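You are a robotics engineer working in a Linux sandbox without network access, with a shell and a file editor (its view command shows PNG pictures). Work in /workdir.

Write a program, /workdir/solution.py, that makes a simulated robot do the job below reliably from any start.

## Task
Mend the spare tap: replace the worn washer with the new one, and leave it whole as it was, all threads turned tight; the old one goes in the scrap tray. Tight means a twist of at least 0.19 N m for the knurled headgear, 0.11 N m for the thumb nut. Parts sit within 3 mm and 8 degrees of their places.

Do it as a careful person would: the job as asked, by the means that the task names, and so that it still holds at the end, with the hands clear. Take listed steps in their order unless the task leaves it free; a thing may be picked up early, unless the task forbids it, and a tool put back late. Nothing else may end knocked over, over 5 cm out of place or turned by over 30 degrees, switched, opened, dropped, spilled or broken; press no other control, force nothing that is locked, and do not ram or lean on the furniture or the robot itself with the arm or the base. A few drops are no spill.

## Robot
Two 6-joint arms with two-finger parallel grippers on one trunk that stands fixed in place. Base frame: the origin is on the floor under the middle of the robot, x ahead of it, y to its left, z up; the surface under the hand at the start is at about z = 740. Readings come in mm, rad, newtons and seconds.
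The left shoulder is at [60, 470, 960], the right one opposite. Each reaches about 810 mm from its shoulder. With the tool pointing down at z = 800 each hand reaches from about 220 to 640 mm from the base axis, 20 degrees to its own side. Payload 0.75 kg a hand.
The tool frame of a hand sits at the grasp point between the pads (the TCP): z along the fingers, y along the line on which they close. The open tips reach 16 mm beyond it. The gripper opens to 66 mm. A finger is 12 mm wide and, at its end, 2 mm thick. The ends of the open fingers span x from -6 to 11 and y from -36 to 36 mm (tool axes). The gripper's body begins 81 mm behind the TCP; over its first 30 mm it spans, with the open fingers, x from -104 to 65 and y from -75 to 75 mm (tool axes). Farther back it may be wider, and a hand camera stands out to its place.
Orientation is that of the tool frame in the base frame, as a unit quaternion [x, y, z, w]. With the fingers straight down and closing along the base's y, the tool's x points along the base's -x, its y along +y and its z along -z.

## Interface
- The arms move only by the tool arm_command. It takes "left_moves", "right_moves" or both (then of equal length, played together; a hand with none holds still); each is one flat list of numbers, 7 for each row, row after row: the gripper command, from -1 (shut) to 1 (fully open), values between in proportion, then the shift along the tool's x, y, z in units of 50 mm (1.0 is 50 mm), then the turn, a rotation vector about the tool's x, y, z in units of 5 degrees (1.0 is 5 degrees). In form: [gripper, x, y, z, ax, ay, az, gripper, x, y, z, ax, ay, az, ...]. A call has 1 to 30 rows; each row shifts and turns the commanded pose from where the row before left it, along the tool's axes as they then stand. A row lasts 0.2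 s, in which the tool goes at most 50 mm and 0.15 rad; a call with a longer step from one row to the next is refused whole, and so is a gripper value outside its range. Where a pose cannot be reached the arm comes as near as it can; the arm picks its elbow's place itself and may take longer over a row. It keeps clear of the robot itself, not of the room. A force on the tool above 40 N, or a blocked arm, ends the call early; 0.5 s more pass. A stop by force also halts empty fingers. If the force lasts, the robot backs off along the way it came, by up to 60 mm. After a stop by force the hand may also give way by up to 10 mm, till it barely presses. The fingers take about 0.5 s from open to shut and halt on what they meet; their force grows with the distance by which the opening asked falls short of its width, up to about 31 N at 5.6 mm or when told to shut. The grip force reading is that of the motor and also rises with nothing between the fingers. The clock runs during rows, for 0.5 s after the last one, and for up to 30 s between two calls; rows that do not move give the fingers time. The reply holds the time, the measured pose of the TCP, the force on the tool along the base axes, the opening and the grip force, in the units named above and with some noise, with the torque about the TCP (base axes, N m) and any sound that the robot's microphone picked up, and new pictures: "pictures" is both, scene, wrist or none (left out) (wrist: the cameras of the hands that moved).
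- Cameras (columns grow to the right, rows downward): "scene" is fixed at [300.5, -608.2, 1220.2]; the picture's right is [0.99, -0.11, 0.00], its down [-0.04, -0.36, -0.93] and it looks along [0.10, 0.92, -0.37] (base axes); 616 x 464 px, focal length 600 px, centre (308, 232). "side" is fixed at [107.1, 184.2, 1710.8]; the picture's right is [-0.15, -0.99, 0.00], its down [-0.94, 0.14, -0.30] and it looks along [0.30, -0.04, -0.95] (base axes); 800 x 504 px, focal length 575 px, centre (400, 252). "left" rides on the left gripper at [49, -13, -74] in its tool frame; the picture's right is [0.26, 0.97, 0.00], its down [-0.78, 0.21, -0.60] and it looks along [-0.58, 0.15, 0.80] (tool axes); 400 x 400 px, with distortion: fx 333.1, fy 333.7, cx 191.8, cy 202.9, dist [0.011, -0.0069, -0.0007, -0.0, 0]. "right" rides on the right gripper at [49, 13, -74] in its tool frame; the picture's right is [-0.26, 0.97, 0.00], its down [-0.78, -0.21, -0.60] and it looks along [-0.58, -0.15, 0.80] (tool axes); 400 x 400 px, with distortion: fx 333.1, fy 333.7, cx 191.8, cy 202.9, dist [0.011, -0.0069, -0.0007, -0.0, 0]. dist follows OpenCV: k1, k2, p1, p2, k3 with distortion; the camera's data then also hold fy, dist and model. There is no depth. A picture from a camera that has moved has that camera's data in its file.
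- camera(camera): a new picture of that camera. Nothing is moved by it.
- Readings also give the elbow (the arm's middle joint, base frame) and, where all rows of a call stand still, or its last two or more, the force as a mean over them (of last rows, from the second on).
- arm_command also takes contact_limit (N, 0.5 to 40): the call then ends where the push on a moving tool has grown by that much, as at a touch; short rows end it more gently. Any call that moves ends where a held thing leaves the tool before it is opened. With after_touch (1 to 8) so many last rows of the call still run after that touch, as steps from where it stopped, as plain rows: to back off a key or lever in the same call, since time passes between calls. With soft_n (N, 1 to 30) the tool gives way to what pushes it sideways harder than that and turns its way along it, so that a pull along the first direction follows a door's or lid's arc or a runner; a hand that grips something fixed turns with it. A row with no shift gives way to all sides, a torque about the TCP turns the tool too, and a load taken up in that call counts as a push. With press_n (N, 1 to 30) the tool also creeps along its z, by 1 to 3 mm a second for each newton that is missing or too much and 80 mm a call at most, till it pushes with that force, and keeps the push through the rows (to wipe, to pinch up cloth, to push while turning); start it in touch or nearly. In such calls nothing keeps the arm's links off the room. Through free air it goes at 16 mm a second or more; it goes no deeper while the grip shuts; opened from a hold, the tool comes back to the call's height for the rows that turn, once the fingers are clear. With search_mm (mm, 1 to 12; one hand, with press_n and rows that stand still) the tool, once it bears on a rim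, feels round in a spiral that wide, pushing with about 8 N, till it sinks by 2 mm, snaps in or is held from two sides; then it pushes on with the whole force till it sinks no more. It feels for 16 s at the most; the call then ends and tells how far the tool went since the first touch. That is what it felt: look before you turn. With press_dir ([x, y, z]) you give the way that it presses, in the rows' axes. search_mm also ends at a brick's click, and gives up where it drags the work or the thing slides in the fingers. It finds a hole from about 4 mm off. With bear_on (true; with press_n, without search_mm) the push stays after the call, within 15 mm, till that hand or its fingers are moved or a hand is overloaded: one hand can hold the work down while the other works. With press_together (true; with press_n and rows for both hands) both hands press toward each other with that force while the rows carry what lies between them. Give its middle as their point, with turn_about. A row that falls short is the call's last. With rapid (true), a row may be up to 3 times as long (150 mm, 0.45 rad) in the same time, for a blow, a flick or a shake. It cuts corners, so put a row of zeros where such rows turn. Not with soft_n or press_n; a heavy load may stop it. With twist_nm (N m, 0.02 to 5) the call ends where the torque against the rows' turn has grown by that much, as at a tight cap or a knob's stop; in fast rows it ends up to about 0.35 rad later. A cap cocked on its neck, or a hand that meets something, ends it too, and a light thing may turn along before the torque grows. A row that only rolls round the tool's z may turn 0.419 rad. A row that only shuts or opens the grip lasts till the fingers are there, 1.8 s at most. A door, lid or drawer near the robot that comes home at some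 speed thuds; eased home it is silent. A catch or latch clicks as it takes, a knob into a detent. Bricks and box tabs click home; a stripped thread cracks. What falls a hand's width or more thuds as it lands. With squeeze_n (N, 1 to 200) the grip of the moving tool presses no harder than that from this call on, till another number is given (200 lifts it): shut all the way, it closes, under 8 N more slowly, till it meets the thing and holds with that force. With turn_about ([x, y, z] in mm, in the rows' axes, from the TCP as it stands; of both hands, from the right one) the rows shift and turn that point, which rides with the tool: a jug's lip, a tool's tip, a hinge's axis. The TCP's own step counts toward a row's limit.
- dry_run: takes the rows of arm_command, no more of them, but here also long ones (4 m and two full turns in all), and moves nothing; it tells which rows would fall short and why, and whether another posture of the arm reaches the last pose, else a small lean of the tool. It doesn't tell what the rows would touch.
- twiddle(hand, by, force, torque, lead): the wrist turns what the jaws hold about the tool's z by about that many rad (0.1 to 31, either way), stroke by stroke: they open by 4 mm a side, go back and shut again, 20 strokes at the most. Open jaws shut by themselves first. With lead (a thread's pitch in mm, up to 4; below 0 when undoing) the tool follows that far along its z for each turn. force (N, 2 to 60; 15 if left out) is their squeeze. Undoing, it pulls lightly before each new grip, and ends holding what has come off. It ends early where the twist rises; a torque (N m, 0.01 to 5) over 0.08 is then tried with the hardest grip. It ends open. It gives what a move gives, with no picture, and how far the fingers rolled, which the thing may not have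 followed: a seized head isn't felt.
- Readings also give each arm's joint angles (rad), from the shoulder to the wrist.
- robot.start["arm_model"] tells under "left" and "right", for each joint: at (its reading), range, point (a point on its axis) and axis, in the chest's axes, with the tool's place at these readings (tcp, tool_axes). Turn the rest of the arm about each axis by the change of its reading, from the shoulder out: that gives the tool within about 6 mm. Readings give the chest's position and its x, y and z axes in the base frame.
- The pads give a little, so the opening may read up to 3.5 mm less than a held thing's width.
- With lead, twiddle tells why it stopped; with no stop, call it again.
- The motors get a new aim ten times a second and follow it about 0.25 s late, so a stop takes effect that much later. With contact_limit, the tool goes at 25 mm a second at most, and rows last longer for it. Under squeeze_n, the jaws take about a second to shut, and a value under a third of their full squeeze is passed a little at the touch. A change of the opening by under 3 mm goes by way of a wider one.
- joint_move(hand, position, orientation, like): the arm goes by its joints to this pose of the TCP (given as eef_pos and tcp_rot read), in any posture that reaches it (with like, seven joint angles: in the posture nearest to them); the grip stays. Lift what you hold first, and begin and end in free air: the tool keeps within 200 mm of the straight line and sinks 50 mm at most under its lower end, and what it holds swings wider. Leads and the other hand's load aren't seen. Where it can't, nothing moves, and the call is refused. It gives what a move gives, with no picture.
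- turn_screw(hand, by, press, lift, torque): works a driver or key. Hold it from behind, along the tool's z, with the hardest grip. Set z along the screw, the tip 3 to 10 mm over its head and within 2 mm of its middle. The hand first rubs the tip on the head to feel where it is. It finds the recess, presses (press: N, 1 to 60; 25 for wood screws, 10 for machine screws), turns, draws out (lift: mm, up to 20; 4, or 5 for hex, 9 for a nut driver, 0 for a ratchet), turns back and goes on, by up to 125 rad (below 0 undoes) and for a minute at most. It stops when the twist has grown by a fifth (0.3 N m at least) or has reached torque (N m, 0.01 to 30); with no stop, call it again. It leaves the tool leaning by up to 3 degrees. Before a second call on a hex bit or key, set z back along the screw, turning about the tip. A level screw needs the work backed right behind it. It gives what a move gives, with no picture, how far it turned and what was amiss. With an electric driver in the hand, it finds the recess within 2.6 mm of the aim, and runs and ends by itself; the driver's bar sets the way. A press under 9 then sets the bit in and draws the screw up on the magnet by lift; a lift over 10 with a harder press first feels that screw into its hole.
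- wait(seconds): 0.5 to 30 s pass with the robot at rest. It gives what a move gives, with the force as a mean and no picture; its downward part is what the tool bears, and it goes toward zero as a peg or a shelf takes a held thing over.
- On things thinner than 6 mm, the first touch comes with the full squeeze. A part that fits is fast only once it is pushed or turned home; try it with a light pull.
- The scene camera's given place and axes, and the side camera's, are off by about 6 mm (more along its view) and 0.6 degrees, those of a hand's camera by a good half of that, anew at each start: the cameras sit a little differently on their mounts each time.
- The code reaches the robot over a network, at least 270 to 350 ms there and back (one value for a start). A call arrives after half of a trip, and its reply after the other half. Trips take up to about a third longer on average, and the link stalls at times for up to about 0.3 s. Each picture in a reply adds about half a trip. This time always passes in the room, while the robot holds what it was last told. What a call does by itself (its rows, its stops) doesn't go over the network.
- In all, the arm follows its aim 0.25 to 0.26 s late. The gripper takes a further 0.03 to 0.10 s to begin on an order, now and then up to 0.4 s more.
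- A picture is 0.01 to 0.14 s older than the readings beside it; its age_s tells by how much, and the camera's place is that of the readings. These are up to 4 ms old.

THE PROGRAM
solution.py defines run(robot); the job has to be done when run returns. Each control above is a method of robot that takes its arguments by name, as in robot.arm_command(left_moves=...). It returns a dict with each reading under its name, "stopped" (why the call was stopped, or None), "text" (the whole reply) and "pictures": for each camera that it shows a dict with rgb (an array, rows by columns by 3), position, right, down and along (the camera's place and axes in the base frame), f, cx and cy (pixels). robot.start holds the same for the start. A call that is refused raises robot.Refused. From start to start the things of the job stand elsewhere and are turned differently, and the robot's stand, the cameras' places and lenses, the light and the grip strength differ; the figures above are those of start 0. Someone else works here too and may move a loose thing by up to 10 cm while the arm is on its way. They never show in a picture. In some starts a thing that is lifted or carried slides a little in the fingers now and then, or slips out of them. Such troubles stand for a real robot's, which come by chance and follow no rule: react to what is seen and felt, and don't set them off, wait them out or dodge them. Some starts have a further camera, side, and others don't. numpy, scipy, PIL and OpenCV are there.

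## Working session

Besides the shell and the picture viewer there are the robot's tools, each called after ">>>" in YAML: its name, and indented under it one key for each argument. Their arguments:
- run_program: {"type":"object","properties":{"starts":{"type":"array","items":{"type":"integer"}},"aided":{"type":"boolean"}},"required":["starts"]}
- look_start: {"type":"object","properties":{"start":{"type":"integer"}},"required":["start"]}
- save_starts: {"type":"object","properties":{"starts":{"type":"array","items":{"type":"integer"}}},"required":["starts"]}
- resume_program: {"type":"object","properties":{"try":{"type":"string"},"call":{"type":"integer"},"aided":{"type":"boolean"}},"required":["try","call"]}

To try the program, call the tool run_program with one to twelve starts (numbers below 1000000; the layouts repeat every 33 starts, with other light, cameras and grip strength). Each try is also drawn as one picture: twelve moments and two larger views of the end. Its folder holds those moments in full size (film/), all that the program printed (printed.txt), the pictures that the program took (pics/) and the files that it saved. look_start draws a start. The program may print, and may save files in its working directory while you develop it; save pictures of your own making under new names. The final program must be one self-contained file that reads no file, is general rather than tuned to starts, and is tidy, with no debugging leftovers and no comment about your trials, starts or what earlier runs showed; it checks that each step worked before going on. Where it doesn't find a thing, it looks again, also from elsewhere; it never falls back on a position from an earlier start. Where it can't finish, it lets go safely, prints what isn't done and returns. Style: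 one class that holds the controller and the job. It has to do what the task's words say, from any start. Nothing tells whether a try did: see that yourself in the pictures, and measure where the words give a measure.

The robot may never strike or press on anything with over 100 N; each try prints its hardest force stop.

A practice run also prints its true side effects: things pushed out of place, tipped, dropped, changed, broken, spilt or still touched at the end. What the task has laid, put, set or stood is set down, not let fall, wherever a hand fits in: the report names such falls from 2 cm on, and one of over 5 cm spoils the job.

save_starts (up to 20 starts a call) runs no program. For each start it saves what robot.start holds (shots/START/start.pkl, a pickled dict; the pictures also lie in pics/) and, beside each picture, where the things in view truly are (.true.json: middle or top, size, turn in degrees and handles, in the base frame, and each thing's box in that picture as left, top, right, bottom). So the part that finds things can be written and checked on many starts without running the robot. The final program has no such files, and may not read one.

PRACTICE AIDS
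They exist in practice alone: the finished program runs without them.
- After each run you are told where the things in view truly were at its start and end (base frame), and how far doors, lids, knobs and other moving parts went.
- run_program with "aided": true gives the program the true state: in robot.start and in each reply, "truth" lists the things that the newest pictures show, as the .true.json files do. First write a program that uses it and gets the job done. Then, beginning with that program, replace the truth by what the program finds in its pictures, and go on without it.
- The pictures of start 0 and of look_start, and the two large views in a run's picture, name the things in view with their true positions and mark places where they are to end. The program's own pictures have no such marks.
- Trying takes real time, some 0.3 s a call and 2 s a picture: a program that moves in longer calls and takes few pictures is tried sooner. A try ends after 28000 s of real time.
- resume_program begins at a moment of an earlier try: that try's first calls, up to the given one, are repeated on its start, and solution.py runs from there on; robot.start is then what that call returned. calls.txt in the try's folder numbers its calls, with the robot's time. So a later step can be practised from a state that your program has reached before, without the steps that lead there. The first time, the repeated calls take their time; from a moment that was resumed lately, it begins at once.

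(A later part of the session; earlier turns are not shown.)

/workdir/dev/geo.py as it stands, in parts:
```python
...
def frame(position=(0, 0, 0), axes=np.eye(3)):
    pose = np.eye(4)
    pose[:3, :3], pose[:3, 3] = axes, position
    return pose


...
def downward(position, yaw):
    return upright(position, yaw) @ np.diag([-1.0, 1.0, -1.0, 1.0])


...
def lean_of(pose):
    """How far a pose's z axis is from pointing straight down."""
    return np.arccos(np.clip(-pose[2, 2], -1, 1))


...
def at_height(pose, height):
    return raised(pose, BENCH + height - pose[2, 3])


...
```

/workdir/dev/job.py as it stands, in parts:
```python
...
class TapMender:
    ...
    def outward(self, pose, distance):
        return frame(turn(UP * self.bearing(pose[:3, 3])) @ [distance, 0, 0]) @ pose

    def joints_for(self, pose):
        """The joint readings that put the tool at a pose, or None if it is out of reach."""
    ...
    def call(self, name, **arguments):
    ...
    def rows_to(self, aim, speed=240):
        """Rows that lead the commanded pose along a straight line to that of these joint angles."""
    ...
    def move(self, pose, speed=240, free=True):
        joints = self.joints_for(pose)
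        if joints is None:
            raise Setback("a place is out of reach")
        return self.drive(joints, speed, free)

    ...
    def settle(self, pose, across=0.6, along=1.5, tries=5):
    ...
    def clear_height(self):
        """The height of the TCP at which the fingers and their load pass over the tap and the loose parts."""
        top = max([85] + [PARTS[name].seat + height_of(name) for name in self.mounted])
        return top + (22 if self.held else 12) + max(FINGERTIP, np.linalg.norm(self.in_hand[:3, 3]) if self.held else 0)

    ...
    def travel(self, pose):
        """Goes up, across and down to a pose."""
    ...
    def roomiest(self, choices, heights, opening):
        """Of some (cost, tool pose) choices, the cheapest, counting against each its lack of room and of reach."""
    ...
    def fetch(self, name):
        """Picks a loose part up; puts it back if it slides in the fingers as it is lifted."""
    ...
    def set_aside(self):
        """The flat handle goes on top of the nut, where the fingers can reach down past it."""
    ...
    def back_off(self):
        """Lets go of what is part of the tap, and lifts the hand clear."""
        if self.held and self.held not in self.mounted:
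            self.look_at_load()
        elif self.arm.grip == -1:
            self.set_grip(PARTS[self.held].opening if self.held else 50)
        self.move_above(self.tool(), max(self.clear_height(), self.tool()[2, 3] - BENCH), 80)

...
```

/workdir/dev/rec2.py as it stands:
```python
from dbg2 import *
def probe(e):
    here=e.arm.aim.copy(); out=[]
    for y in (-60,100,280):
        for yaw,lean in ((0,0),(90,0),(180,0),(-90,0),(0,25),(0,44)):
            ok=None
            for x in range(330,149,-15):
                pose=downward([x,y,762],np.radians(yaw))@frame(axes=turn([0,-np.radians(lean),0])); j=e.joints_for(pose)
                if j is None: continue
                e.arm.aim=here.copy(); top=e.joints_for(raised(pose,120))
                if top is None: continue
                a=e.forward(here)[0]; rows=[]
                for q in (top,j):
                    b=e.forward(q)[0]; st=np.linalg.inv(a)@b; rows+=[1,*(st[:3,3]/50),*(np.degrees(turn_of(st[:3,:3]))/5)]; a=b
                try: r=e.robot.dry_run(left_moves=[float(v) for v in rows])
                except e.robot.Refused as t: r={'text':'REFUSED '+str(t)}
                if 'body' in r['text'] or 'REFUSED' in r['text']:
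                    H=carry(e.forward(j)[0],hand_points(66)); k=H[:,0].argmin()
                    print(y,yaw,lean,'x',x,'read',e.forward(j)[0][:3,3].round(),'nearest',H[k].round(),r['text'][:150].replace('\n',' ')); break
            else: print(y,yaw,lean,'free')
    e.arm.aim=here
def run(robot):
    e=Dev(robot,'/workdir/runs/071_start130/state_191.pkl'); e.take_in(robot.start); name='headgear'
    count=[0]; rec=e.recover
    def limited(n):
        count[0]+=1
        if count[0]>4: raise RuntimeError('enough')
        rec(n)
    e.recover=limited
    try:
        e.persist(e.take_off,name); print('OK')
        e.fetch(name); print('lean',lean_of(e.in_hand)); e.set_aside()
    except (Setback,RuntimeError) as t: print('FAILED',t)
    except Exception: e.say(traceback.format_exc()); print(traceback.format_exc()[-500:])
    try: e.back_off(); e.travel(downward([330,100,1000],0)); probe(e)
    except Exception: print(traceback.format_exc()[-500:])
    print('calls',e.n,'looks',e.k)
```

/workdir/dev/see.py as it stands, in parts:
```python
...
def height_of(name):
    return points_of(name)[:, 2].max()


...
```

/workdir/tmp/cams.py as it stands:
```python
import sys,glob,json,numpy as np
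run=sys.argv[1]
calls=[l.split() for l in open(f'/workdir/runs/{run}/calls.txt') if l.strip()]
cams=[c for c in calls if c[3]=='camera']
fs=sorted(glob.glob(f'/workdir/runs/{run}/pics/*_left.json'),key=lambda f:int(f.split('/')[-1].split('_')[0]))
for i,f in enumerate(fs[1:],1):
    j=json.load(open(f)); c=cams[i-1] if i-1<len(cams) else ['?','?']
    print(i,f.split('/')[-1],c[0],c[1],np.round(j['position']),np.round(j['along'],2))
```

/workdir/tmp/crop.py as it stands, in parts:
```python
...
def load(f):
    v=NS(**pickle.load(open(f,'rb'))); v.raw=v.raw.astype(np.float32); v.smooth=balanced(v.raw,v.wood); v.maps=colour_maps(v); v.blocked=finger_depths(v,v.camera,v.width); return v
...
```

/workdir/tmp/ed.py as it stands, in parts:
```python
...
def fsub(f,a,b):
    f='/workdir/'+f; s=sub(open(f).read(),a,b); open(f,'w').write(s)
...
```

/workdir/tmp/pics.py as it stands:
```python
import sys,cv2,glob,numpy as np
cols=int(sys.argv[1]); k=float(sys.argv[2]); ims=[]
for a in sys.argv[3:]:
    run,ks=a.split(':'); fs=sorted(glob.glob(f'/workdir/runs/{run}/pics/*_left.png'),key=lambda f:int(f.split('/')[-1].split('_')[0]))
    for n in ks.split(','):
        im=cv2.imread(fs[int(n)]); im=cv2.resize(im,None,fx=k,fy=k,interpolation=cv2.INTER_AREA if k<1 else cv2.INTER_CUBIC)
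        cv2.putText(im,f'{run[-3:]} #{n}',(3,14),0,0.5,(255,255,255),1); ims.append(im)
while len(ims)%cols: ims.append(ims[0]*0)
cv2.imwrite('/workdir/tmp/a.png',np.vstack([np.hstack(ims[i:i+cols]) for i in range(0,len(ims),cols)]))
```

```bash
cd /workdir; cut -c1-210 runs/072_start130/printed.txt | head -20; cut -c1-250 runs/072_start130/log.txt | grep -v "set_grip\|> spot\|> stayed" | head -120
```

```text
Setback: a place is out of reach.
Setback: a place is out of reach.
Setback: the arm was stopped on its way.
Setback: a place is out of reach.
Setback: the arm was stopped on its way.
FAILED enough
-60 0 0 x 180 read [189. -64. 761.] nearest [106. -97. 826.] left hand would fall short: row 2 (row 2: the arm would meet the robot's body; short by 46.0 mm and 0.0 rad; no clear posture reaches the last pose f
-60 90 0 x 210 read [220. -64. 761.] nearest [ 138. -126.  869.] left hand would fall short: row 2 (row 2: the arm would meet the robot's body; short by 40.0 mm and 0.0 rad; no clear posture reaches the last po
-60 180 0 free
-60 -90 0 x 210 read [220. -64. 761.] nearest [ 138. -165.  870.] left hand would fall short: row 2 (row 2: the arm would meet the robot's body; short by 40.0 mm and 0.0 rad; no clear posture reaches the last p
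-60 0 25 x 255 read [262. -67. 764.] nearest [ 120. -108.  929.] left hand would fall short: row 2 (row 2: the arm would meet the robot's body; short by 22.0 mm and 0.0 rad; no clear posture reaches the last po
-60 0 44 x 270 read [273. -69. 764.] nearest [  87. -108.  877.] left hand would fall short: row 2 (row 2: the arm would meet the robot's body; short by 53.0 mm and 0.0 rad; no clear posture reaches the last po
100 0 0 x 195 read [203.  96. 761.] nearest [119.  65. 827.] left hand would fall short: row 2 (row 2: the arm would meet the robot's body; short by 21.0 mm and 0.0 rad; no clear posture reaches the last pose f
100 90 0 x 210 read [218.  96. 761.] nearest [137.  36. 870.] left hand would fall short: row 2 (row 2: the arm would meet the robot's body; short by 45.0 mm and 0.0 rad; no clear posture reaches the last pose 
100 180 0 free
100 -90 0 x 210 read [218.  96. 761.] nearest [135.  -3. 871.] left hand would fall short: row 2 (row 2: the arm would meet the robot's body; short by 45.0 mm and 0.0 rad; no clear posture reaches the last pose
100 0 25 x 255 read [257.  92. 762.] nearest [119.  52. 931.] left hand would fall short: row 2 (row 2: the arm would meet the robot's body; short by 27.0 mm and 0.0 rad; no clear posture reaches the last pose 
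100 0 44 x 270 read [269.  91. 761.] nearest [ 85.  52. 878.] left hand would fall short: row 2 (row 2: the arm would meet the robot's body; short by 56.0 mm and 0.0 rad; no clear posture reaches the last pose 
280 0 0 x 195 read [201. 277. 762.] nearest [118. 246. 828.] left hand would fall short: row 2 (row 2: the arm would meet the robot's body; short by 27.0 mm and 0.0 rad; no clear posture reaches the last pose f
280 90 0 x 210 read [216. 277. 762.] nearest [135. 217. 871.] left hand would fall short: row 2 (row 2: the arm would meet the robot's body; short by 49.0 mm and 0.0 rad; no clear posture reaches the last pose 
[191 452s]  MARK take_off ('headgear',) 191
[191 452s]  > take_off headgear
[191 452s]    > fetch headgear
[191 452s]      > approach headgear
[192 454s]        > search headgear
[193 458s]          · move [1.38 2.22 1.1 ] [ 0.15 -0.14  0.32] <[-32.57  42.04 310.38] y-69 l[-13.76  19.5 ]> j5 -0.25 F[-1.8  0.5 -2.2] Mz 0.05 w 65.9
[194 458s]          · look 27 headgear [ 11.  -34.3] z-17.0 y92.0 t108
[194 458s]          < spot {pose=<[ -8.77 -41.49   5.  ] y0 l[-0.  0.]> score=0.89} 
[194 458s]        > best_grasp headgear
[194 458s]        < best_grasp <[ -9.07 -42.7   26.93] y76 l[2.33 9.67]> 
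[196 467s]        · move [-0.39 -2.26  1.81] [-0.39 -0.22  0.18] <[-14.75 -65.84 123.18] y76 l[ 2.14 10.05]> j5 2.46 F[-2.9  6.  -1.3] Mz -0.04 w 65.9
[197 469s]        · move [-1.13 -0.39  0.95] [-0.02 -0.1  -0.02] <[-14.03 -67.65  87.39] y76 l[2.23 9.7 ]> j5 2.47 F[ 0.1  0.3 -0.1] Mz -0.05 w 65.9
[198 469s]        · look 28 headgear [ 11.  -34.3] z-17.0 y92.0 t108
[198 469s]            · refit 28 {pose=<[ -8.59 -34.91   5.  ] y0 l[0. 0.]> score=0.74}
[198 469s]          < spot {pose=<[-23.8  -43.8   30.58] y15 l[52.61 14.52]> score=0.85} 
[198 469s]        < stayed False 
[198 469s]        > best_grasp headgear
[198 469s]        < best_grasp <[ -8.96 -48.85  31.78] y4 l[ 3.37 30.96]> 
[199 473s]        · move [0.37 0.68 3.4 ] [-0.13 -0.21 -0.04] <[-14.36 -68.35 121.6 ] y77 l[2.01 9.82]> j5 2.46 F[ 3.6 -6.3 -0.5] Mz 0.01 w 65.9
[200 479s]        · move [-1.26 -0.18  3.8 ] [-0.15 -0.37  0.24] <[-35.58 -66.22 121.19] y3 l[ 3.19 31.08]> j5 1.18 F[  5.2 -13.7  -1.1] Mz -0.02 w 65.9
[200 479s]      X approach a place is out of reach
[200 479s]    X fetch a place is out of reach
[200 479s]  X take_off a place is out of reach
[201 479s]  · look 29 headgear [ 11.  -34.3] z-17.0 y92.0 t108
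[201 479s]  > recover headgear
[201 479s]    > back_off
[202 481s]      · move [-0.85  0.31  0.16] [0.   0.04 0.28] <[-34.76 -66.53 124.84] y3 l[ 3.37 31.06]> j5 1.17 F[  4.2 -10.   -0.6] Mz -0.06 w 65.9
[202 481s]  MARK take_off ('headgear',) 202
[202 481s]  > take_off headgear
[202 481s]    > fetch headgear
[202 481s]      > approach headgear
[203 482s]        > best_grasp headgear
[203 482s]        < best_grasp <[ -8.96 -48.85  31.78] y4 l[ 3.37 30.96]> 
[204 485s]        · move [ 1.87  0.43 -0.58] [-0.18 -0.01  0.23] <[-38.76 -66.84 125.57] y3 l[ 3.49 31.1 ]> j5 1.18 F[ 1.3 -3.8 -0.4] Mz -0.05 w 65.9
[204 485s]      X approach a place is out of reach
[204 485s]    X fetch a place is out of reach
[204 485s]  X take_off a place is out of reach
[205 485s]  · look 30 headgear [ 11.  -34.3] z-17.0 y92.0 t108
[205 485s]  > recover headgear
[205 485s]    > back_off
[206 487s]      · move [ 0.11 -0.2  -0.21] [ 0.    0.03 -0.11] <[-38.86 -66.64 125.77] y4 l[ 3.46 31.1 ]> j5 1.19 F[ 0.39 -1.03 -0.81] Mz -0.03 w 65.9
[206 487s]  MARK take_off ('headgear',) 206
[206 487s]  > take_off headgear
[206 487s]    > fetch headgear
[206 487s]      > approach headgear
[207 488s]        > best_grasp headgear
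[207 488s]        < best_grasp <[-12.91 -48.57  30.95] y-176 l[20.48 29.75]> 
[209 496s]        · move [-0.18  1.08 -2.42] [0.04 0.06 0.09] <[-22.   -85.64 127.42] y-176 l[20.57 29.68]> j5 -1.98 F[ 1.7 -3.9  0.3] Mz -0.01 w 65.9
[210 498s]        · move [-0.64  0.7  -0.16] [-0.19 -0.08  0.03] <[-21.52 -85.29  86.48] y-176 l[20.43 29.89]> j5 -1.93 F[-1.8  4.3 -0.4] Mz -0.06 w 65.9
[211 498s]        · look 31 headgear [ 11.  -34.3] z-17.0 y92.0 t108
[211 498s]            · refit 31 {pose=<[-22.43 -42.73  30.59] y15 l[52.8  13.82]> score=0.92}
[211 498s]          < spot {pose=<[-22.43 -42.73  30.59] y15 l[52.8  13.82]> score=0.87} 
[211 498s]        < stayed True 
[211 498s]      < approach <[-327.24 -101.3  -731.32] y-146 l[33.95 23.23]> 
[212 501s]      > settle <[-39.3  -86.73  89.94] y-177 l[20.88 29.47]> 1.50 3 3
[213 503s]        · move [-0.4  -0.59  1.25] [-0.27  0.14 -0.14] <[-38.91 -86.19  88.66] y-177 l[20.92 29.74]> j5 -1.90 F[-1.5  6.3 -0.9] Mz 0.02 w 51.8
[214 506s]      !! arm_command {'left hand out of reach, approached as far as the arm can': "row 9 (row 9: the arm would meet the robot's body; short by 5.0 mm and 0.0 rad)"}
[214 506s]    X fetch the arm was stopped on its way
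[214 506s]  X take_off the arm was stopped on its way
[215 506s]  · look 32 headgear [ 11.  -34.3] z-17.0 y92.0 t108
[215 506s]  > recover headgear
[215 506s]    > back_off
[216 509s]      · move [ 1.46 -2.    0.58] [-0.09 -0.18  0.03] <[-19.52 -56.79 124.42] y-177 l[21.07 29.32]> j5 -1.90 F[ 0.1 -2.5 -0.6] Mz 0.08 w 51.8
[216 509s]  MARK take_off ('headgear',) 216
[216 509s]  > take_off headgear
[216 509s]    > fetch headgear
[216 509s]      > approach headgear
[217 510s]        > search headgear
[218 517s]          · move [ 1.82 -1.94 -0.57] [-0.12 -0.34 -0.2 ] <[-32.95  46.18 312.03] y-68 l[-14.12  19.61]> j5 -0.25 F[-0.3  1.8 -2.6] Mz -0.01 w 65.9
[219 517s]          · look 33 headgear [ 11.  -34.3] z-17.0 y92.0 t108
[219 517s]          < spot {pose=<[ -8.89 -41.63   5.  ] y0 l[-0. -0.]> score=0.67} 
[220 520s]          · move [-0.72 -2.46 -4.33] [ 0.76  0.12 -0.15] <[ 52.14 124.12 315.85] y-52 l[-18.54  14.26]> j5 -0.26 F[-1.5  1.8 -2. ] Mz -0.06 w 65.9
[221 520s]          · look 34 headgear [ 11.  -34.3] z-17.0 y92.0 t108
[221 520s]          < spot {pose=<[-324.08  -93.81 -740.  ] y-0 l[0. 0.]> score=0.00} 
[222 523s]          · move [1.05 0.47 2.11] [-0.35  0.26  0.12] <[-133.07   -7.72  309.35] y-85 l[-7.52 22.93]> j5 -0.25 F[ 0.7 -2.5 -0.8] Mz 0.09 w 65.9
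[223 523s]          · look 35 headgear [ 11.  -34.3] z-17.0 y92.0 t108
[223 523s]          < spot {pose=<[ -9.41 -40.45   5.  ] y0 l[-0.  0.]> score=0.70} 
[224 526s]          · move [ 3.08  0.24 -7.41] [0.7  0.43 0.27] <[-246.2   -28.91  318.94] y-101 l[-0.75 23.23]> j5 -0.25 F[0.3 0.9 2.7] Mz -0.08 w 65.9
[225 526s]          · look 36 headgear [ 11.  -34.3] z-17.0 y92.0 t108
[225 526s]          < spot {pose=<[ -7.68 -39.73   5.  ] y-0 l[-0.  0.]> score=0.35} 
[226 531s]          · move [ 0.78 -1.28  2.55] [ 0.72 -0.63 -0.08] <[108.82 220.05 308.9 ] y-36 l[-22.62   8.59]> j5 -0.26 F[-3.5  0.9 -2.4] Mz -0.05 w 65.9
[227 531s]          · look 37 
[227 531s]          < spot {pose=<[-324.08  -93.81 -740.  ] y-0 l[0. 0.]> score=0.00} 
[229 540s]          · move [ 0.95 -3.48  0.52] [-0.47 -0.5  -0.42] <[ 63.69  -4.19 174.48] y174 l[-0.5   0.46]> j5 -2.39 F[-3.7  4.9 -0.9] Mz 0.04 w 65.9
[230 540s]          · look 38 headgear [ 11.  -34.3] z-17.0 y92.0 t108
[230 540s]          < spot {pose=<[-24.34 -43.37  30.58] y13 l[53.22 12.09]> score=0.62} 
[231 546s]          · move [-0.18  0.7   0.67] [-0.06  0.22 -0.11] <[  9.07  63.67 174.33] y-98 l[0.22 0.06]> j5 -0.85 F[ 2.3 -1.6 -2.5] Mz 0.05 w 65.9
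[232 546s]          · look 39 headgear [ 11.  -34.3] z-17.0 y92.0 t108
[232 546s]          < spot {pose=<[-324.08  -93.81 -740.  ] y-0 l[0. 0.]> score=0.00} 
[233 552s]          · move [-1.47 -2.04 -1.99] [ 0.16  0.37 -0.04] <[-62.19  15.53 176.99] y-12 l[ 0.37 -0.16]> j5 0.86 F[-2.9  4.7 -0.2] Mz 0.0 w 65.9
[234 552s]          · look 40 headgear [ 11.  -34.3] z-17.0 y92.0 t108
[234 552s]          < spot {pose=<[-23.38 -42.65  30.58] y11 l[53.61 10.25]> score=0.71} 
[235 558s]          · move [-0.47  0.24  1.21] [-0.11  0.06  0.08] <[-14.32 -63.56 173.79] y77 l[0.06 0.11]> j5 2.40 F[ 0.8 -1.7 -0.3] Mz 0.02 w 65.9
[236 558s]          · look 41 headgear [ 11.  -34.3] z-17.0 y92.0 t108
[236 558s]          < spot {pose=<[-23.52 -43.25  30.58] y13 l[53.1  12.63]> score=0.67} 
[238 567s]          · move [1.05 0.64 0.12] [0.48 0.03 0.01] <[-83.97 117.34 251.39] y-69 l[-13.71  19.13]> j5 -0.25 F[ 1.8 -4.   1.8] Mz 0.03 w 65.9
[239 567s]          · look 42 headgear [ 11.  -34.3] z-17.0 y92.0 t108
[239 567s]          < spot {pose=<[ -5.62 -46.84   0.  ] y-0 l[-0. -0.]> score=0.43} 
[240 570s]          · move [ 0.59 -0.16 -0.54] [ 0.15 -0.14  0.03] <[-19.19 178.2  252.02] y-52 l[-18.73  14.87]> j5 -0.26 F[ 1.5 -0.4 -1.2] Mz 0.01 w 65.9
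[241 570s]          · look 43 headgear [ 11.  -34.3] z-17.0 y92.0 t108
[241 570s]          < spot {pose=<[-324.08  -93.81 -740.  ] y-0 l[0. 0.]> score=0.00} 
[242 574s]          · move [-0.05  0.86  2.81] [-0.26  0.44 -0.09] <[-161.33   76.99  248.66] y-84 l[-7.44 22.82]> j5 -0.25 F[-0.2 -1.1 -0.9] Mz 0.04 w 65.9
[243 574s]          · look 44 headgear [ 11.  -34.3] z-17.0 y92.0 t108
[243 574s]          < spot {pose=<[ -7.56 -41.74   5.  ] y0 l[0. 0.]> score=0.65} 
[244 577s]          · move [-2.57  0.34 -0.88] [ 0.41  0.41 -0.17] <[-245.2    60.82  252.39] y-100 l[-0.96 23.5 ]> j5 -0.25 F[ 0.6 -3.6  1.5] Mz -0.01 w 65.9
[245 577s]          · look 45 
[245 577s]          < spot {pose=<[-324.08  -93.81 -740.  ] y-0 l[0. 0.]> score=0.00} 
[246 581s]          · move [ 2.79  1.57 -1.11] [ 0.52 -0.35  0.26] <[ 23.81 252.07 252.58] y-37 l[-22.31   8.9 ]> j5 -0.26 F[-2.3  1.4 -1.6] Mz -0.11 w 65.9
[247 581s]          · look 46 
[247 581s]          < spot {pose=<[-324.08  -93.81 -740.  ] y-0 l[0. 0.]> score=0.00} 
[247 581s]        > best_grasp headgear
[247 581s]        < best_grasp <[-11.48 -48.59  31.42] y179 l[14.5  29.65]> 
[249 593s]        · move [-3.28 -1.21  3.03] [-0.52 -0.2   0.13] <[-10.12 -83.3  121.94] y179 l[14.41 30.04]> j5 -2.11 F[-3.2 11.9 -0.2] Mz 0.0 w 65.9
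[250 595s]        · move [-2.32 -4.23  9.23] [-1.25 -0.34  0.04] <[-11.06 -80.38  78.32] y179 l[14.25 30.65]> j5 -2.06 F[ 1.5 -2.1 -0.7] Mz -0.01 w 65.9
[251 595s]        · look 47 headgear [ 11.  -34.3] z-17.0 y92.0 t108
[251 595s]            · refit 47 {pose=<[-21.9  -42.86  30.59] y15 l[52.76 13.97]> score=0.85}
[251 595s]          < spot {pose=<[-21.9  -42.86  30.59] y15 l[52.76 13.97]> score=0.80} 
[251 595s]        < stayed True 
[251 595s]      < approach <[-328.09 -101.89 -730.19] y-146 l[38.59 26.4 ]> 
[252 597s]      > settle <[-26.06 -88.54  93.55] y-177 l[12.39 30.59]> 1.50 3 3
```

```bash
cd /workdir && cut -c1-330 runs/072_start130/log.txt | grep -v "set_grip\|> spot\|> stayed" | sed -n 121,140p; python - <<'E'
import cv2,numpy as np
ims=[cv2.resize(cv2.imread(f'/workdir/runs/072_start130/o{k:03d}.jpg'),None,fx=.6,fy=.6) for k in (28,31,47)]
cv2.imwrite('/workdir/tmp/a.png',np.hstack(ims))
import pickle,sys
sys.path.insert(0,'/workdir/dev')
from job import *
d=pickle.load(open('/workdir/runs/071_start130/state_191.pkl','rb')); print(d['arm'].limits, np.degrees(d['arm'].errors[:5]))
E
```

```text
[252 597s]      X settle a place is out of reach
[252 597s]    X fetch a place is out of reach
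[252 597s]  X take_off a place is out of reach
[253 597s]  · look 48 headgear [ 11.  -34.3] z-17.0 y92.0 t108
[253 597s]  > recover headgear
[253 597s]    > back_off
[254 600s]      · move [ 0.6  -1.09  7.16] [-0.77 -0.46  0.29] <[-12.01 -79.4  117.79] y178 l[14.  31.3]> j5 -2.12 F[-1.7  5.6 -0.2] Mz -0.04 w 51.8
[254 600s]  MARK take_off ('headgear',) 254
[254 600s]  > take_off headgear
[254 600s]    > fetch headgear
[254 600s]      > approach headgear
[255 602s]        > best_grasp headgear
[255 602s]        < best_grasp <[ -8.17 -39.23  35.67] y15 l[8.47 2.24]> 
[256 604s]        · move [ 0.48 -0.59  3.99] [-0.26 -0.13  0.09] <[-12.09 -77.72 120.99] y178 l[13.98 31.68]> j5 -2.13 F[-2.9  8.7  0.8] Mz -0.02 w 65.9
[258 616s]        · move [ 2.29 -3.25  5.44] [-0.72 -0.17 -0.12] <[-34.37 -42.44 119.56] y15 l[8.3  2.97]> j5 1.47 F[-1.   0.2 -1.6] Mz 0.05 w 65.9
[259 618s]        · move [ 0.65 -1.64 -0.32] [-0.23  0.23 -0.1 ] <[-32.8  -43.97  97.93] y15 l[8.7  2.49]> j5 1.49 F[ 0.7 -0.8 -0.7] Mz -0.02 w 65.9
[260 618s]        · look 49 headgear [ 11.  -34.3] z-17.0 y92.0 t108
[260 618s]            · refit 49 {pose=<[-22.59 -42.17  30.59] y14 l[53.05 12.84]> score=0.96}
[260 618s]          < spot {pose=<[-22.59 -42.17  30.59] y14 l[53.05 12.84]> score=0.91} 
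[260 618s]        < stayed True 
[[-3.05433  3.05433]
 [-1.81514  1.22173]
 [ 0.03491  3.10669]
 [-3.05433  3.05433]
 [-1.8326   2.19911]
 [-3.05433  3.05433]] [-0.15350619 -0.04616216  2.68658932  2.03785548 -0.37209084]
```

View /workdir/tmp/a.png

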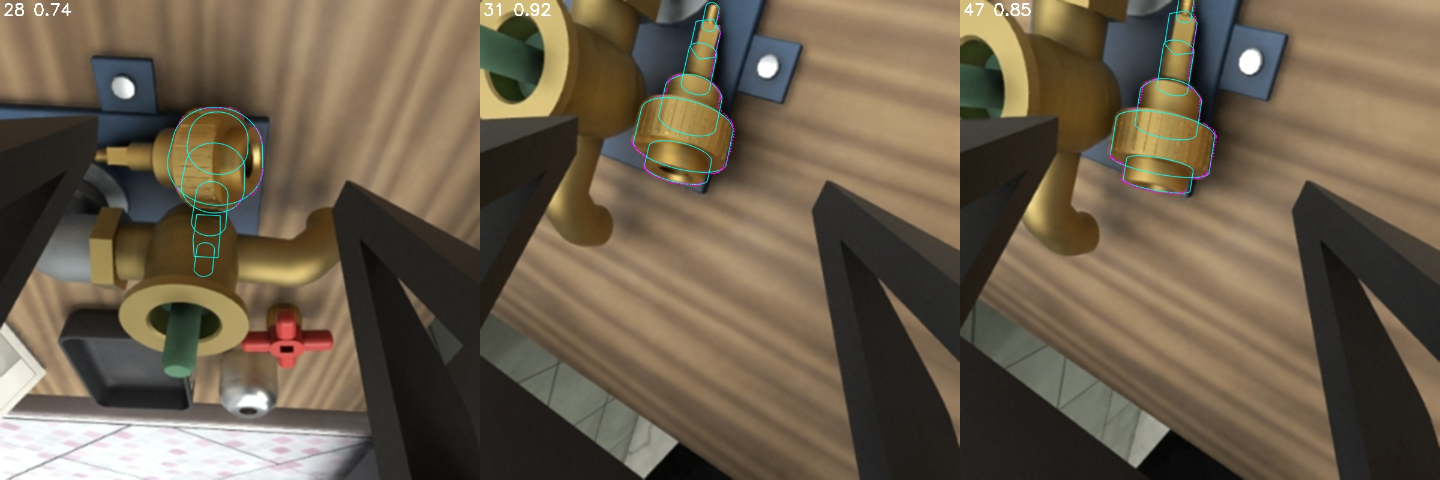

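```bash
cd /workdir && cat > tmp/e13.py <<'E'
import sys; sys.path.insert(0,'/workdir/tmp')
from ed import *
fsub('dev/job.py','def rows_to(self, aim, speed=240):','def rows_to(self, aim, speed=240, stride=0.14):')
fsub('dev/job.py','abs(aim - start).sum() / 0.14, 1e-6','abs(aim - start).sum() / stride, 1e-6')
fsub('dev/job.py','''    def still(self, count):''','''    def can_reach(self, grasp):
        """Whether a dry run gets to a grasp, by way of the pose from which the part is looked at."""
        goals, aim = [self.joints_for(pose) for pose in (looking_at(grasp), grasp)], self.arm.aim
        if any(goal is None for goal in goals):
            return False
        rows = [row for goal in goals for row in self.rows_to(goal + SAG, 600, 0.6)]
        self.arm.aim = aim
        reply = self.call("dry_run", **{self.arm.side + "_moves": np.ravel(rows).tolist()})
        return "hand would fall short" not in reply["text"]

    def still(self, count):''')
fsub('dev/job.py','''class TapMender:''','''def looking_at(grasp):
    return grasp @ frame([15, 0, -65])


class TapMender:''')
fsub('dev/job.py','self.travel(grasp @ frame([15, 0, -65]))','self.travel(looking_at(grasp))')
fsub('dev/job.py','heights[self.cells[..., 0] < 150] = 100','heights[self.cells[..., 0] < 165] = 150')
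fsub('dev/job.py','def roomiest(self, choices, heights, opening):','def roomiest(self, choices, heights, opening, allowed=lambda pose: True):')
fsub('dev/job.py','''            if cost < best[0] and self.joints_for(pose) is not None:
                for spare, penalty in ((5, 15), (30, 0)):
                    if self.joints_for(self.outward(at_height(pose, self.clear_height()), spare)) is not None:
                        best = min(best, (cost + penalty, pose), key=lambda choice: choice[0])
''','''            if cost < best[0] and self.joints_for(pose) is not None:
                above = at_height(pose, self.clear_height())
                cost += min([extra for spare, extra in ((5, 15), (30, 0))
                             if self.joints_for(self.outward(above, spare)) is not None], default=np.inf)
                if cost < best[0] and allowed(pose):
                    best = (cost, pose)
''')
fsub('dev/job.py','self.roomiest(choices, heights, PARTS[name].opening)[1])\n        return self.tried','self.roomiest(choices, heights, PARTS[name].opening, self.can_reach)[1])\n        return self.tried')
fsub('dev/job.py','''        self.settle(frame(back * (height_of(name) + FINGERTIP + 6 - PARTS[name].hold)) @ grasp, 1.5, 3, 3)
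        self.move(grasp, 40 if fallen else 80)
''','''        self.settle(frame(back * (45 if fallen else height_of(name) + FINGERTIP + 6 - PARTS[name].hold)) @ grasp, 1.5, 3, 3)
        arrived = self.move(grasp, 40, free=False) if fallen else self.move(grasp, 80)
''')
fsub('dev/job.py','''        self.settle(seen.pose @ relative, 0.8, 1.5, 4)
''','''        if arrived:
            self.settle(seen.pose @ relative, 0.8, 1.5, 4)
''')
fsub('dev/dbg2.py',"QUIET={'slanted_grasps',","QUIET={'can_reach','slanted_grasps',")
fsub('tmp/mc.py',"hulls=[","s.call=lambda *a,**k:{'text':''}\nhulls=[")
E
python tmp/e13.py; python tmp/mc.py /workdir/dev; cat tmp/q3.py; cat tmp/sp.py; python tmp/cams.py 069_start116 | sed -n 40,140p | awk '{printf "%s:%s ",$1,$3}'; cat runs/069_start116/printed.txt
```

```text
130: [-10. -47.  32.] [ 0.22  0.53 -0.82] [-0.03  0.84  0.54] room -1.9 t 0.3
headgear [-3  8  4  6 15  1  4 10  6  8 -3 -1]
nut [  7   0   8   6 -10   1 -11  -6   4  -2   8 -12]
new washer [ 7 -3 -2  7 23 10  3  4 -2 20  2  9]
bell [13  3  7  6  7  9  8  8  8  4  8 11]
from crop import *
import job,see,time
from ev2 import S
sets=[]
for n in (1,6,9,20,23):
    run=f'056_start{n}'; k0=after(run,'bell'); sets.append((run,list(range(k0,k0+4))+list(range(sweep0(run),sweep0(run)+10))))
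sets+=[('066_start9',[32,33,34,36,37,52,53]),('066_start9',[56,57,58]),('066_start9',[64,65,66,67,68,70,71,91,92,93]),('065_start23',[41])]
data=[]
for run,ks in sets:
    st=pickle.load(open(sorted(glob.glob(f'/workdir/runs/{run}/state_*.pkl'))[0],'rb')); L=[]
    for k in ks:
        try: v=load(f'/workdir/runs/{run}/v{k:03d}.pkl')
        except FileNotFoundError: continue
        c,t=truth(v,'bell')
        if c is None: continue
        p=project(v,c)
        if not ((p>25)&(p<375)).all() or np.isfinite(sample(v.blocked,p[None],0))[0]: continue
        L.append((k,v,v.blocked.copy(),c,t))
    data.append((run,st,L))
import dbg2
for sky in map(float,sys.argv[1:]):
    see.SKY=sky; print('SKY',sky); good=tot=0
    for run,st,L in data:
        out=[]
        for k,v,b,c,t in L:
            v.blocked=b.copy(); s=S(v,st); dbg2.upgrade(s); s.upset={'bell'}; s.places.pop('bell',None); seen=s.spot(v,'bell')
            cen=carry(seen.pose,UP*20); tilt=np.degrees(np.arccos(seen.pose[2,2])); d=apart(cen,c); az=np.degrees(np.arctan2(seen.pose[1,2],seen.pose[0,2]))
            out.append(f'{k}:{seen.score:.2f}'+(f'/t{tilt:.0f}a{az:.0f}' if d<20 else 'X')); tot+=1; good+=d<9 and abs(tilt-t['tilt'])<25
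        print(run,L and L[0][4]['tilt'],' '.join(out),flush=True)
    print(good,tot)
from crop import *
import job,glob
from ld import load_state
run,name=sys.argv[1:3]; s=load_state(sorted(glob.glob(f'/workdir/runs/{run}/state_*.pkl'))[0]); ims=[]
for k in map(int,sys.argv[3].split(',')):
    v=load(f'/workdir/runs/{run}/v{k:03d}.pkl'); s.mounted=v.mounted; s.places=dict(v.places); s.upset={name}; seen=s.spot(v,name); c,t=truth(v,name)
    cen=carry(seen.pose,UP*height_of(name)/2); print(k,'%.2f'%seen.score,cen-v.tap[:3,3],seen.pose[:3,2],None if c is None else (c-v.tap[:3,3],t['tilt']))
    im=v.smooth.clip(0,255).astype(np.uint8).copy(); im[np.isfinite(v.blocked)]//=2; cam=np.linalg.inv(seen.pose)@v.pose
    if seen.score>0:
      for h in draw(v,cam,shape_of(name,seen.pose,v))[1].values(): cv2.polylines(im,[np.rint(project(v,h,cam)*16).astype(np.int32)],True,(0,255,255),1,cv2.LINE_AA,4)
    ims.append(im)
tile(ims,3)
40:271 41:273 42:275 43:278 44:280 45:282 46:284 47:287 48:294 49:299 50:303 51:308 52:312 53:314 54:315 55:319 56:328 57:334 58:351 59:355 60:360 61:364 62:368 63:373 64:378 65:381 66:383 67:387 68:473 69:477 70:491 71:495 72:499 73:502 74:504 75:505 76:508 77:522 78:526 79:528 80:530 81:532 82:534 83:538 84:543 85:548 86:550 87:552 88:553 89:556 90:569 91:573 92:578 93:582 94:584 95:585 96:588 97:604 98:608 99:612 100:617 101:619 102:620 103:623 104:636 105:642 106:647 107:649 108:652 109:709 110:713 111:717 112:722 113:724 114:729 115:732 116:735 117:739 118:743 119:747 120:752 121:755 122:757 123:759 124:761 125:763 126:774 127:776 128:778 129:780 130:782 131:785 132:787 133:789 134:791 135:794 136:796 137:798 138:800 139:802 140:806 Setback: a place is out of reach.
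Setback: the headgear needs a better grip.
Setback: something is in the way of the headgear.
Setback: the headgear is not where it was seen.
Setback: the headgear does not go on.
Setback: the headgear needs a better grip.
Setback: the headgear needs a better grip.
Setback: the headgear needs a better grip.
Setback: the headgear needs a better grip.
Setback: the bell slipped in the fingers.
Setback: the bell is not where it was seen.
Setback: the arm was stopped on its way.
Setback: a place is out of reach.
Setback: a place is out of reach.
Setback: a place is out of reach.
Setback: a place is out of reach.
Setback: the bell needs a better grip.
Setback: the fingers missed the bell.
Setback: the bell needs a better grip.
Setback: the bell needs a better grip.
Setback: there is no room on the bench.
Setback: there is no room on the bench.
Setback: there is no room on the bench.
Stopped because a step keeps failing. Not done: fitting the bell, fitting the handle, fitting the nut.
Setback: there is no room on the bench.
Setback: there is no room on the bench.
Setback: there is no room on the bench.
Setback: there is no room on the bench.
Setback: there is no room on the bench.
Setback: there is no room on the bench.
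Setback: there is no room on the bench.
Setback: there is no room on the bench.
Setback: there is no room on the bench.
Setback: there is no room on the bench.
Setback: there is no room on the bench.
Setback: there is no room on the bench.
Setback: there is no room on the bench.
Setback: there is no room on the bench.
```

```bash
cd /workdir && python tmp/pics.py 6 0.6 069_start116:109,110,111,112,113,114,115,116,117,118,119,120,121,122,123,124,125,126,127,128,129,130,131,132 && cd tmp && time python q3.py 0; cat crop.py ev2.py | head -70
```

```text
SKY 0.0
056_start1 112 30:0.38X 50:0.65/t90a139 51:0.72/t90a-43 54:0.78/t90a-30 55:0.76/t112a-39 56:0.69/t112a-41 59:0.73/t132a-127
056_start6 90 30:0.39/t112a97 50:0.78/t90a-51 51:0.77/t90a48 52:0.82/t90a-52 54:0.76/t90a-46 55:0.78/t90a-51 56:0.82/t90a-55 59:0.80/t90a-49
056_start9 131 29:0.61/t132a149 30:0.82/t132a-58 50:0.74/t132a-90 51:0.76/t132a-92 52:0.64/t0a103 55:0.78X 56:0.74/t132a-93 57:0.48/t90a85
056_start20 180 29:0.71/t180a17 30:0.41X 50:0.55/t180a80 51:0.57/t180a-177 52:0.52/t180a82 54:0.78/t180a-131 55:0.75/t180a-63 56:0.63/t180a-68 57:0.58/t132a15
056_start23 180 30:0.37X 51:0.81/t180a146 55:0.84/t180a54 56:0.84/t180a80 57:0.60/t132a44 59:0.83/t180a-114
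066_start9 131 32:0.72/t132a-57 33:0.64/t132a-68 34:0.79/t132a-58 36:0.76/t90a69 37:0.26X 52:0.70/t132a-55 53:0.67/t132a-56
066_start9 179 56:0.84/t180a142 57:0.84/t180a-141 58:0.78/t180a-9
066_start9 112 64:0.73/t112a29 65:0.51/t112a-60 66:0.70/t132a108 67:0.74/t180a-74 70:0.73/t132a-108 71:0.54/t0a-17 91:0.54/t112a29 92:0.69/t132a118 93:0.74/t180a-68
065_start23 132 41:0.67X
39 58
import sys,glob,pickle,cv2,numpy as np
sys.path.insert(0,'/workdir/dev'); sys.path.insert(0,'/workdir/tmp')
from see import *
from types import SimpleNamespace as NS
TN={'nut':'thumb nut','handle':'cross handle','bell':'bell cover','headgear':'knurled headgear','worn washer':'worn washer','new washer':'new washer','tray':'scrap tray'}
def load(f):
    v=NS(**pickle.load(open(f,'rb'))); v.raw=v.raw.astype(np.float32); v.smooth=balanced(v.raw,v.wood); v.maps=colour_maps(v); v.blocked=finger_depths(v,v.camera,v.width); return v
def truth(v,name):
    """true centre in the controller's frame"""
    t=[t for t in v.tr if t['name']==TN[name]]
    if not t: return None,None
    t=t[0]; sh=np.array([60,470,0]); b=lambda p:np.arctan2(p[1]-sh[1],p[0]-sh[0]); a=b(v.tap[:3,3])-b(v.true_tap)
    return turn(UP*a)@(np.array(t['centre'])-v.true_tap)+v.tap[:3,3],t
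def after(run,name):
    for l in open(f'/workdir/runs/{run}/log.txt'):
        if 'DROPPED '+name in l: return int(l.split()[-1])
def sweep0(run):
    for l in open(f'/workdir/runs/{run}/log.txt'):
        if 'SWEEP' in l: return int(l.split()[-1])
def tile(ims,cols,fn='/workdir/tmp/a.png'):
    while len(ims)%cols: ims.append(ims[0]*0)
    cv2.imwrite(fn,np.vstack([np.hstack(ims[i:i+cols]) for i in range(0,len(ims),cols)])[...,::-1])
if __name__=='__main__':
    name=sys.argv[1]; ims=[]; N=int(sys.argv[2])
    for run in sys.argv[3:]:
        row=[]
        for k in list(range(after(run,name),after(run,name)+4))+list(range(sweep0(run),sweep0(run)+10)):
            try: v=load(f'/workdir/runs/{run}/v{k:03d}.pkl')
            except FileNotFoundError: continue
            c,t=truth(v,name)
            if c is None: continue
            p=project(v,c)
            if not inside(v,p) or np.isfinite(sample(v.blocked,p[None],0))[0]: continue
            s=45*333/depth_of(c,v.pose); M=np.array([[80/s,0,80-p[0]*80/s],[0,80/s,80-p[1]*80/s]])
            im=cv2.warpAffine(v.smooth,M,(160,160),flags=cv2.INTER_CUBIC).clip(0,255).astype(np.uint8)
            cv2.putText(im,f'{run[9:]}:{k} t{t["tilt"]}',(2,12),0,0.4,(255,255,0),1); row.append(im)
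        ims+=(row+[np.zeros((160,160,3),np.uint8)]*N)[:N]
    tile(ims,N)
from crop import *
import job,time
class S(job.TapMender):
    def __init__(s,v,st):
        s.__dict__.update(st); s.mounted=v.mounted; s.places={k:p for k,p in v.places.items()}; s.upset=set(TN)
def one(run,name,ks,verbose=False):
    st=pickle.load(open(sorted(glob.glob(f'/workdir/runs/{run}/state_*.pkl'))[0],'rb')); out=[]
    for k in ks:
        try: v=load(f'/workdir/runs/{run}/v{k:03d}.pkl')
        except FileNotFoundError: continue
        s=S(v,st); s.places.pop(name,None); seen=s.spot(v,name); c,t=truth(v,name)
        cen=carry(seen.pose,UP*height_of(name)/2); tilt=np.degrees(np.arccos(seen.pose[2,2]))
        if seen.score<0.3: out.append('-' if c is not None else '.'); continue
        d=np.linalg.norm(cen-c) if c is not None else 999
        out.append(f'{seen.score:.2f}/'+(f'{d:.0f}mm,t{tilt:.0f}' if d<25 else 'X'))
        tt=t['tilt'] if t else None
        if t: one.t=(np.round(c-v.tap[:3,3]),t['tilt'])
    return ' '.join(out)
if __name__=='__main__':
  for name in sys.argv[1].split(','):
    for n in sys.argv[2:]:
        run=f'056_start{n}'; k0=after(run,name); one.t=None
        ks=list(range(k0,k0+4))+list(range(sweep0(run),sweep0(run)+10))
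        r=one(run,name,ks[:4])+' | '+one(run,name,ks[4:]); print(name[:4],n,one.t and f'{one.t[0]} t{one.t[1]}',r,flush=True)
real	2m57.544s
user	2m55.928s
sys	0m1.170s
```

View /workdir/tmp/a.png

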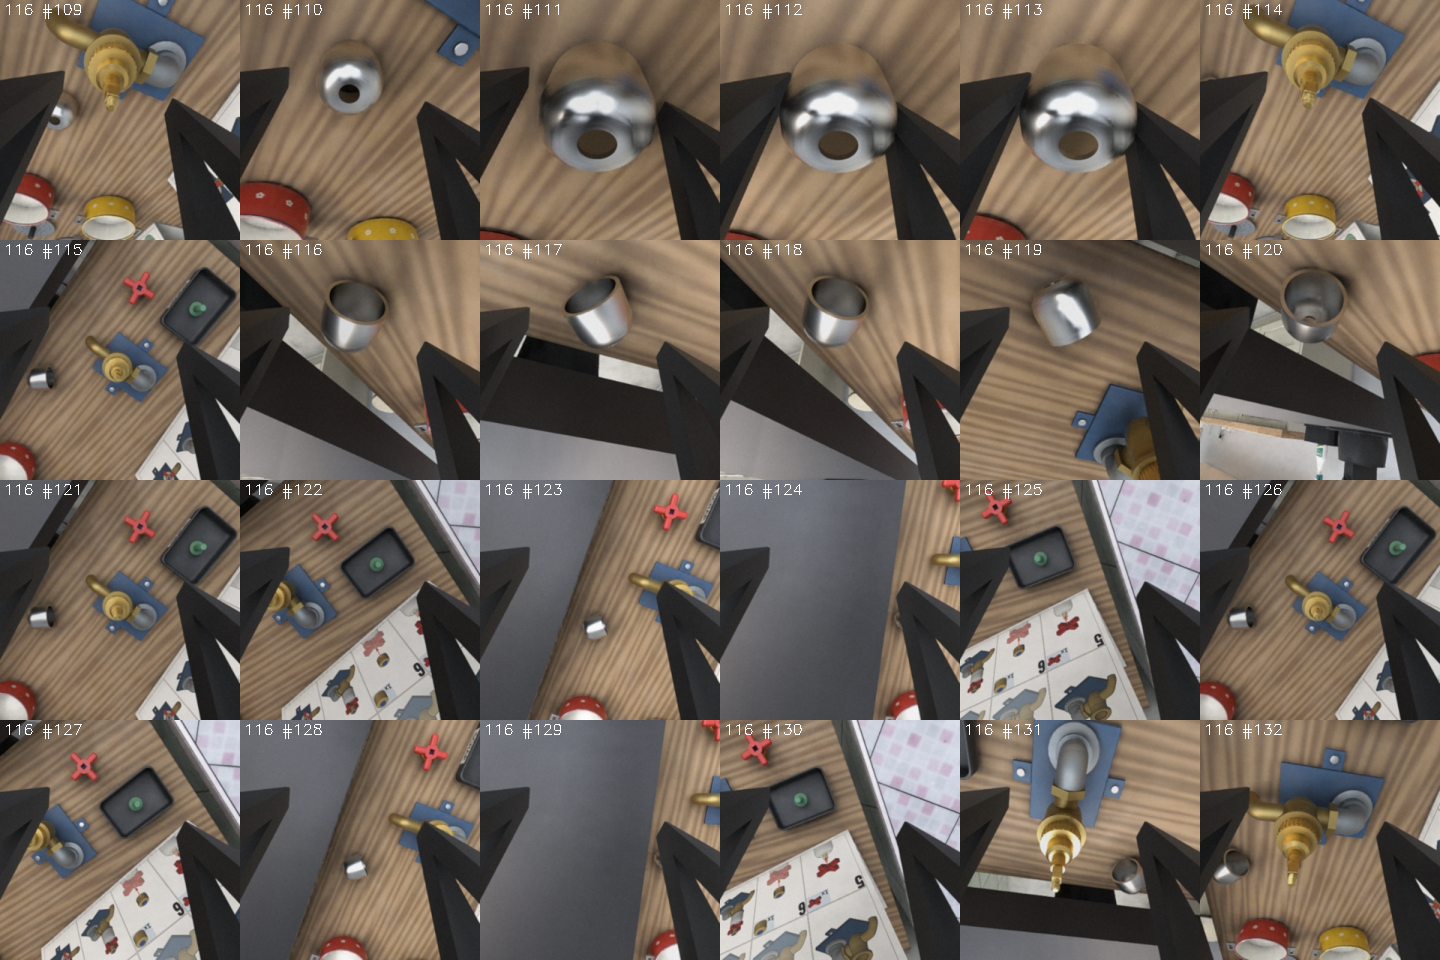

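```bash
cd /workdir && python - <<'E'
s=open('dev/rec2.py').read()
i=s.index('def probe'); j=s.index('def run')
s=s[:i]+s[j:]
s=s.replace("""    try: e.back_off(); e.travel(downward([330,100,1000],0)); probe(e)
    except Exception: print(traceback.format_exc()[-500:])
""","")
s=s.replace("        e.fetch(name); print('lean',lean_of(e.in_hand)); e.set_aside()\n","")
open('dev/rec2.py','w').write(s)
E
```

```text
(no output)
```

>>> resume_program:
  try: "071_start130"
  call: 191
  aided: true

```text
start 130: the program ran to its end; ended at 552 s after 44 calls; force stops 0; side effects: none; picture: runs/073_start130/film.png
truly, at the start (base frame, mm): new washer middle [422.0, -42.0, 759.0], turned 52.0 degrees; bell cover middle [336.0, 100.0, 838.0], turned -90.0 degrees; cross handle middle [336.0, 100.0, 870.0], turned -90.0 degrees; thumb nut middle [336.0, 100.0, 885.0], turned -90.0 degrees; scrap top [391.0, 265.0, 744.0], turned -88.0 degrees; tap leaflet middle [590.0, 105.0, 873.0], turned -85.0 degrees; red tin middle [291.0, -235.0, 763.0], turned 0.0 degrees; yellow tin middle [471.0, -235.0, 763.0], turned 0.0 degrees; scrap tray middle [391.0, 265.0, 753.0], turned -88.0 degrees; rice rack middle [331.0, -375.0, 755.0], turned -90.0 degrees
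truly, at the end (base frame, mm): new washer middle [422.0, -42.0, 759.0], turned 52.0 degrees; bell cover middle [301.0, 279.0, 760.0], turned -89.0 degrees; cross handle middle [281.0, 203.0, 762.0], turned 8.0 degrees; knurled headgear middle [364.0, 19.0, 754.0], turned 113.0 degrees; thumb nut middle [282.0, 203.0, 748.0], turned 7.0 degrees; worn washer middle [336.0, 100.0, 817.0], turned -90.0 degrees; scrap top [391.0, 265.0, 744.0], turned -88.0 degrees; red tin middle [291.0, -235.0, 763.0], turned 0.0 degrees; scrap tray middle [391.0, 265.0, 753.0], turned -88.0 degrees; tap leaflet middle [590.0, 105.0, 873.0], turned -85.0 degrees; yellow tin middle [471.0, -235.0, 763.0], turned 0.0 degrees; long spoon middle [234.0, -451.0, 757.0], turned -90.0 degrees; spoon rest middle [234.0, -448.0, 748.0], turned -90.0 degrees; rice rack middle [331.0, -375.0, 755.0], turned -90.0 degrees; divider middle [341.0, -541.0, 755.0], turned -30.0 degrees; tiffin frame middle [446.0, -450.0, 820.0], turned -90.0 degrees
Setback: a place is out of reach.
OK
calls 235 looks 35
```

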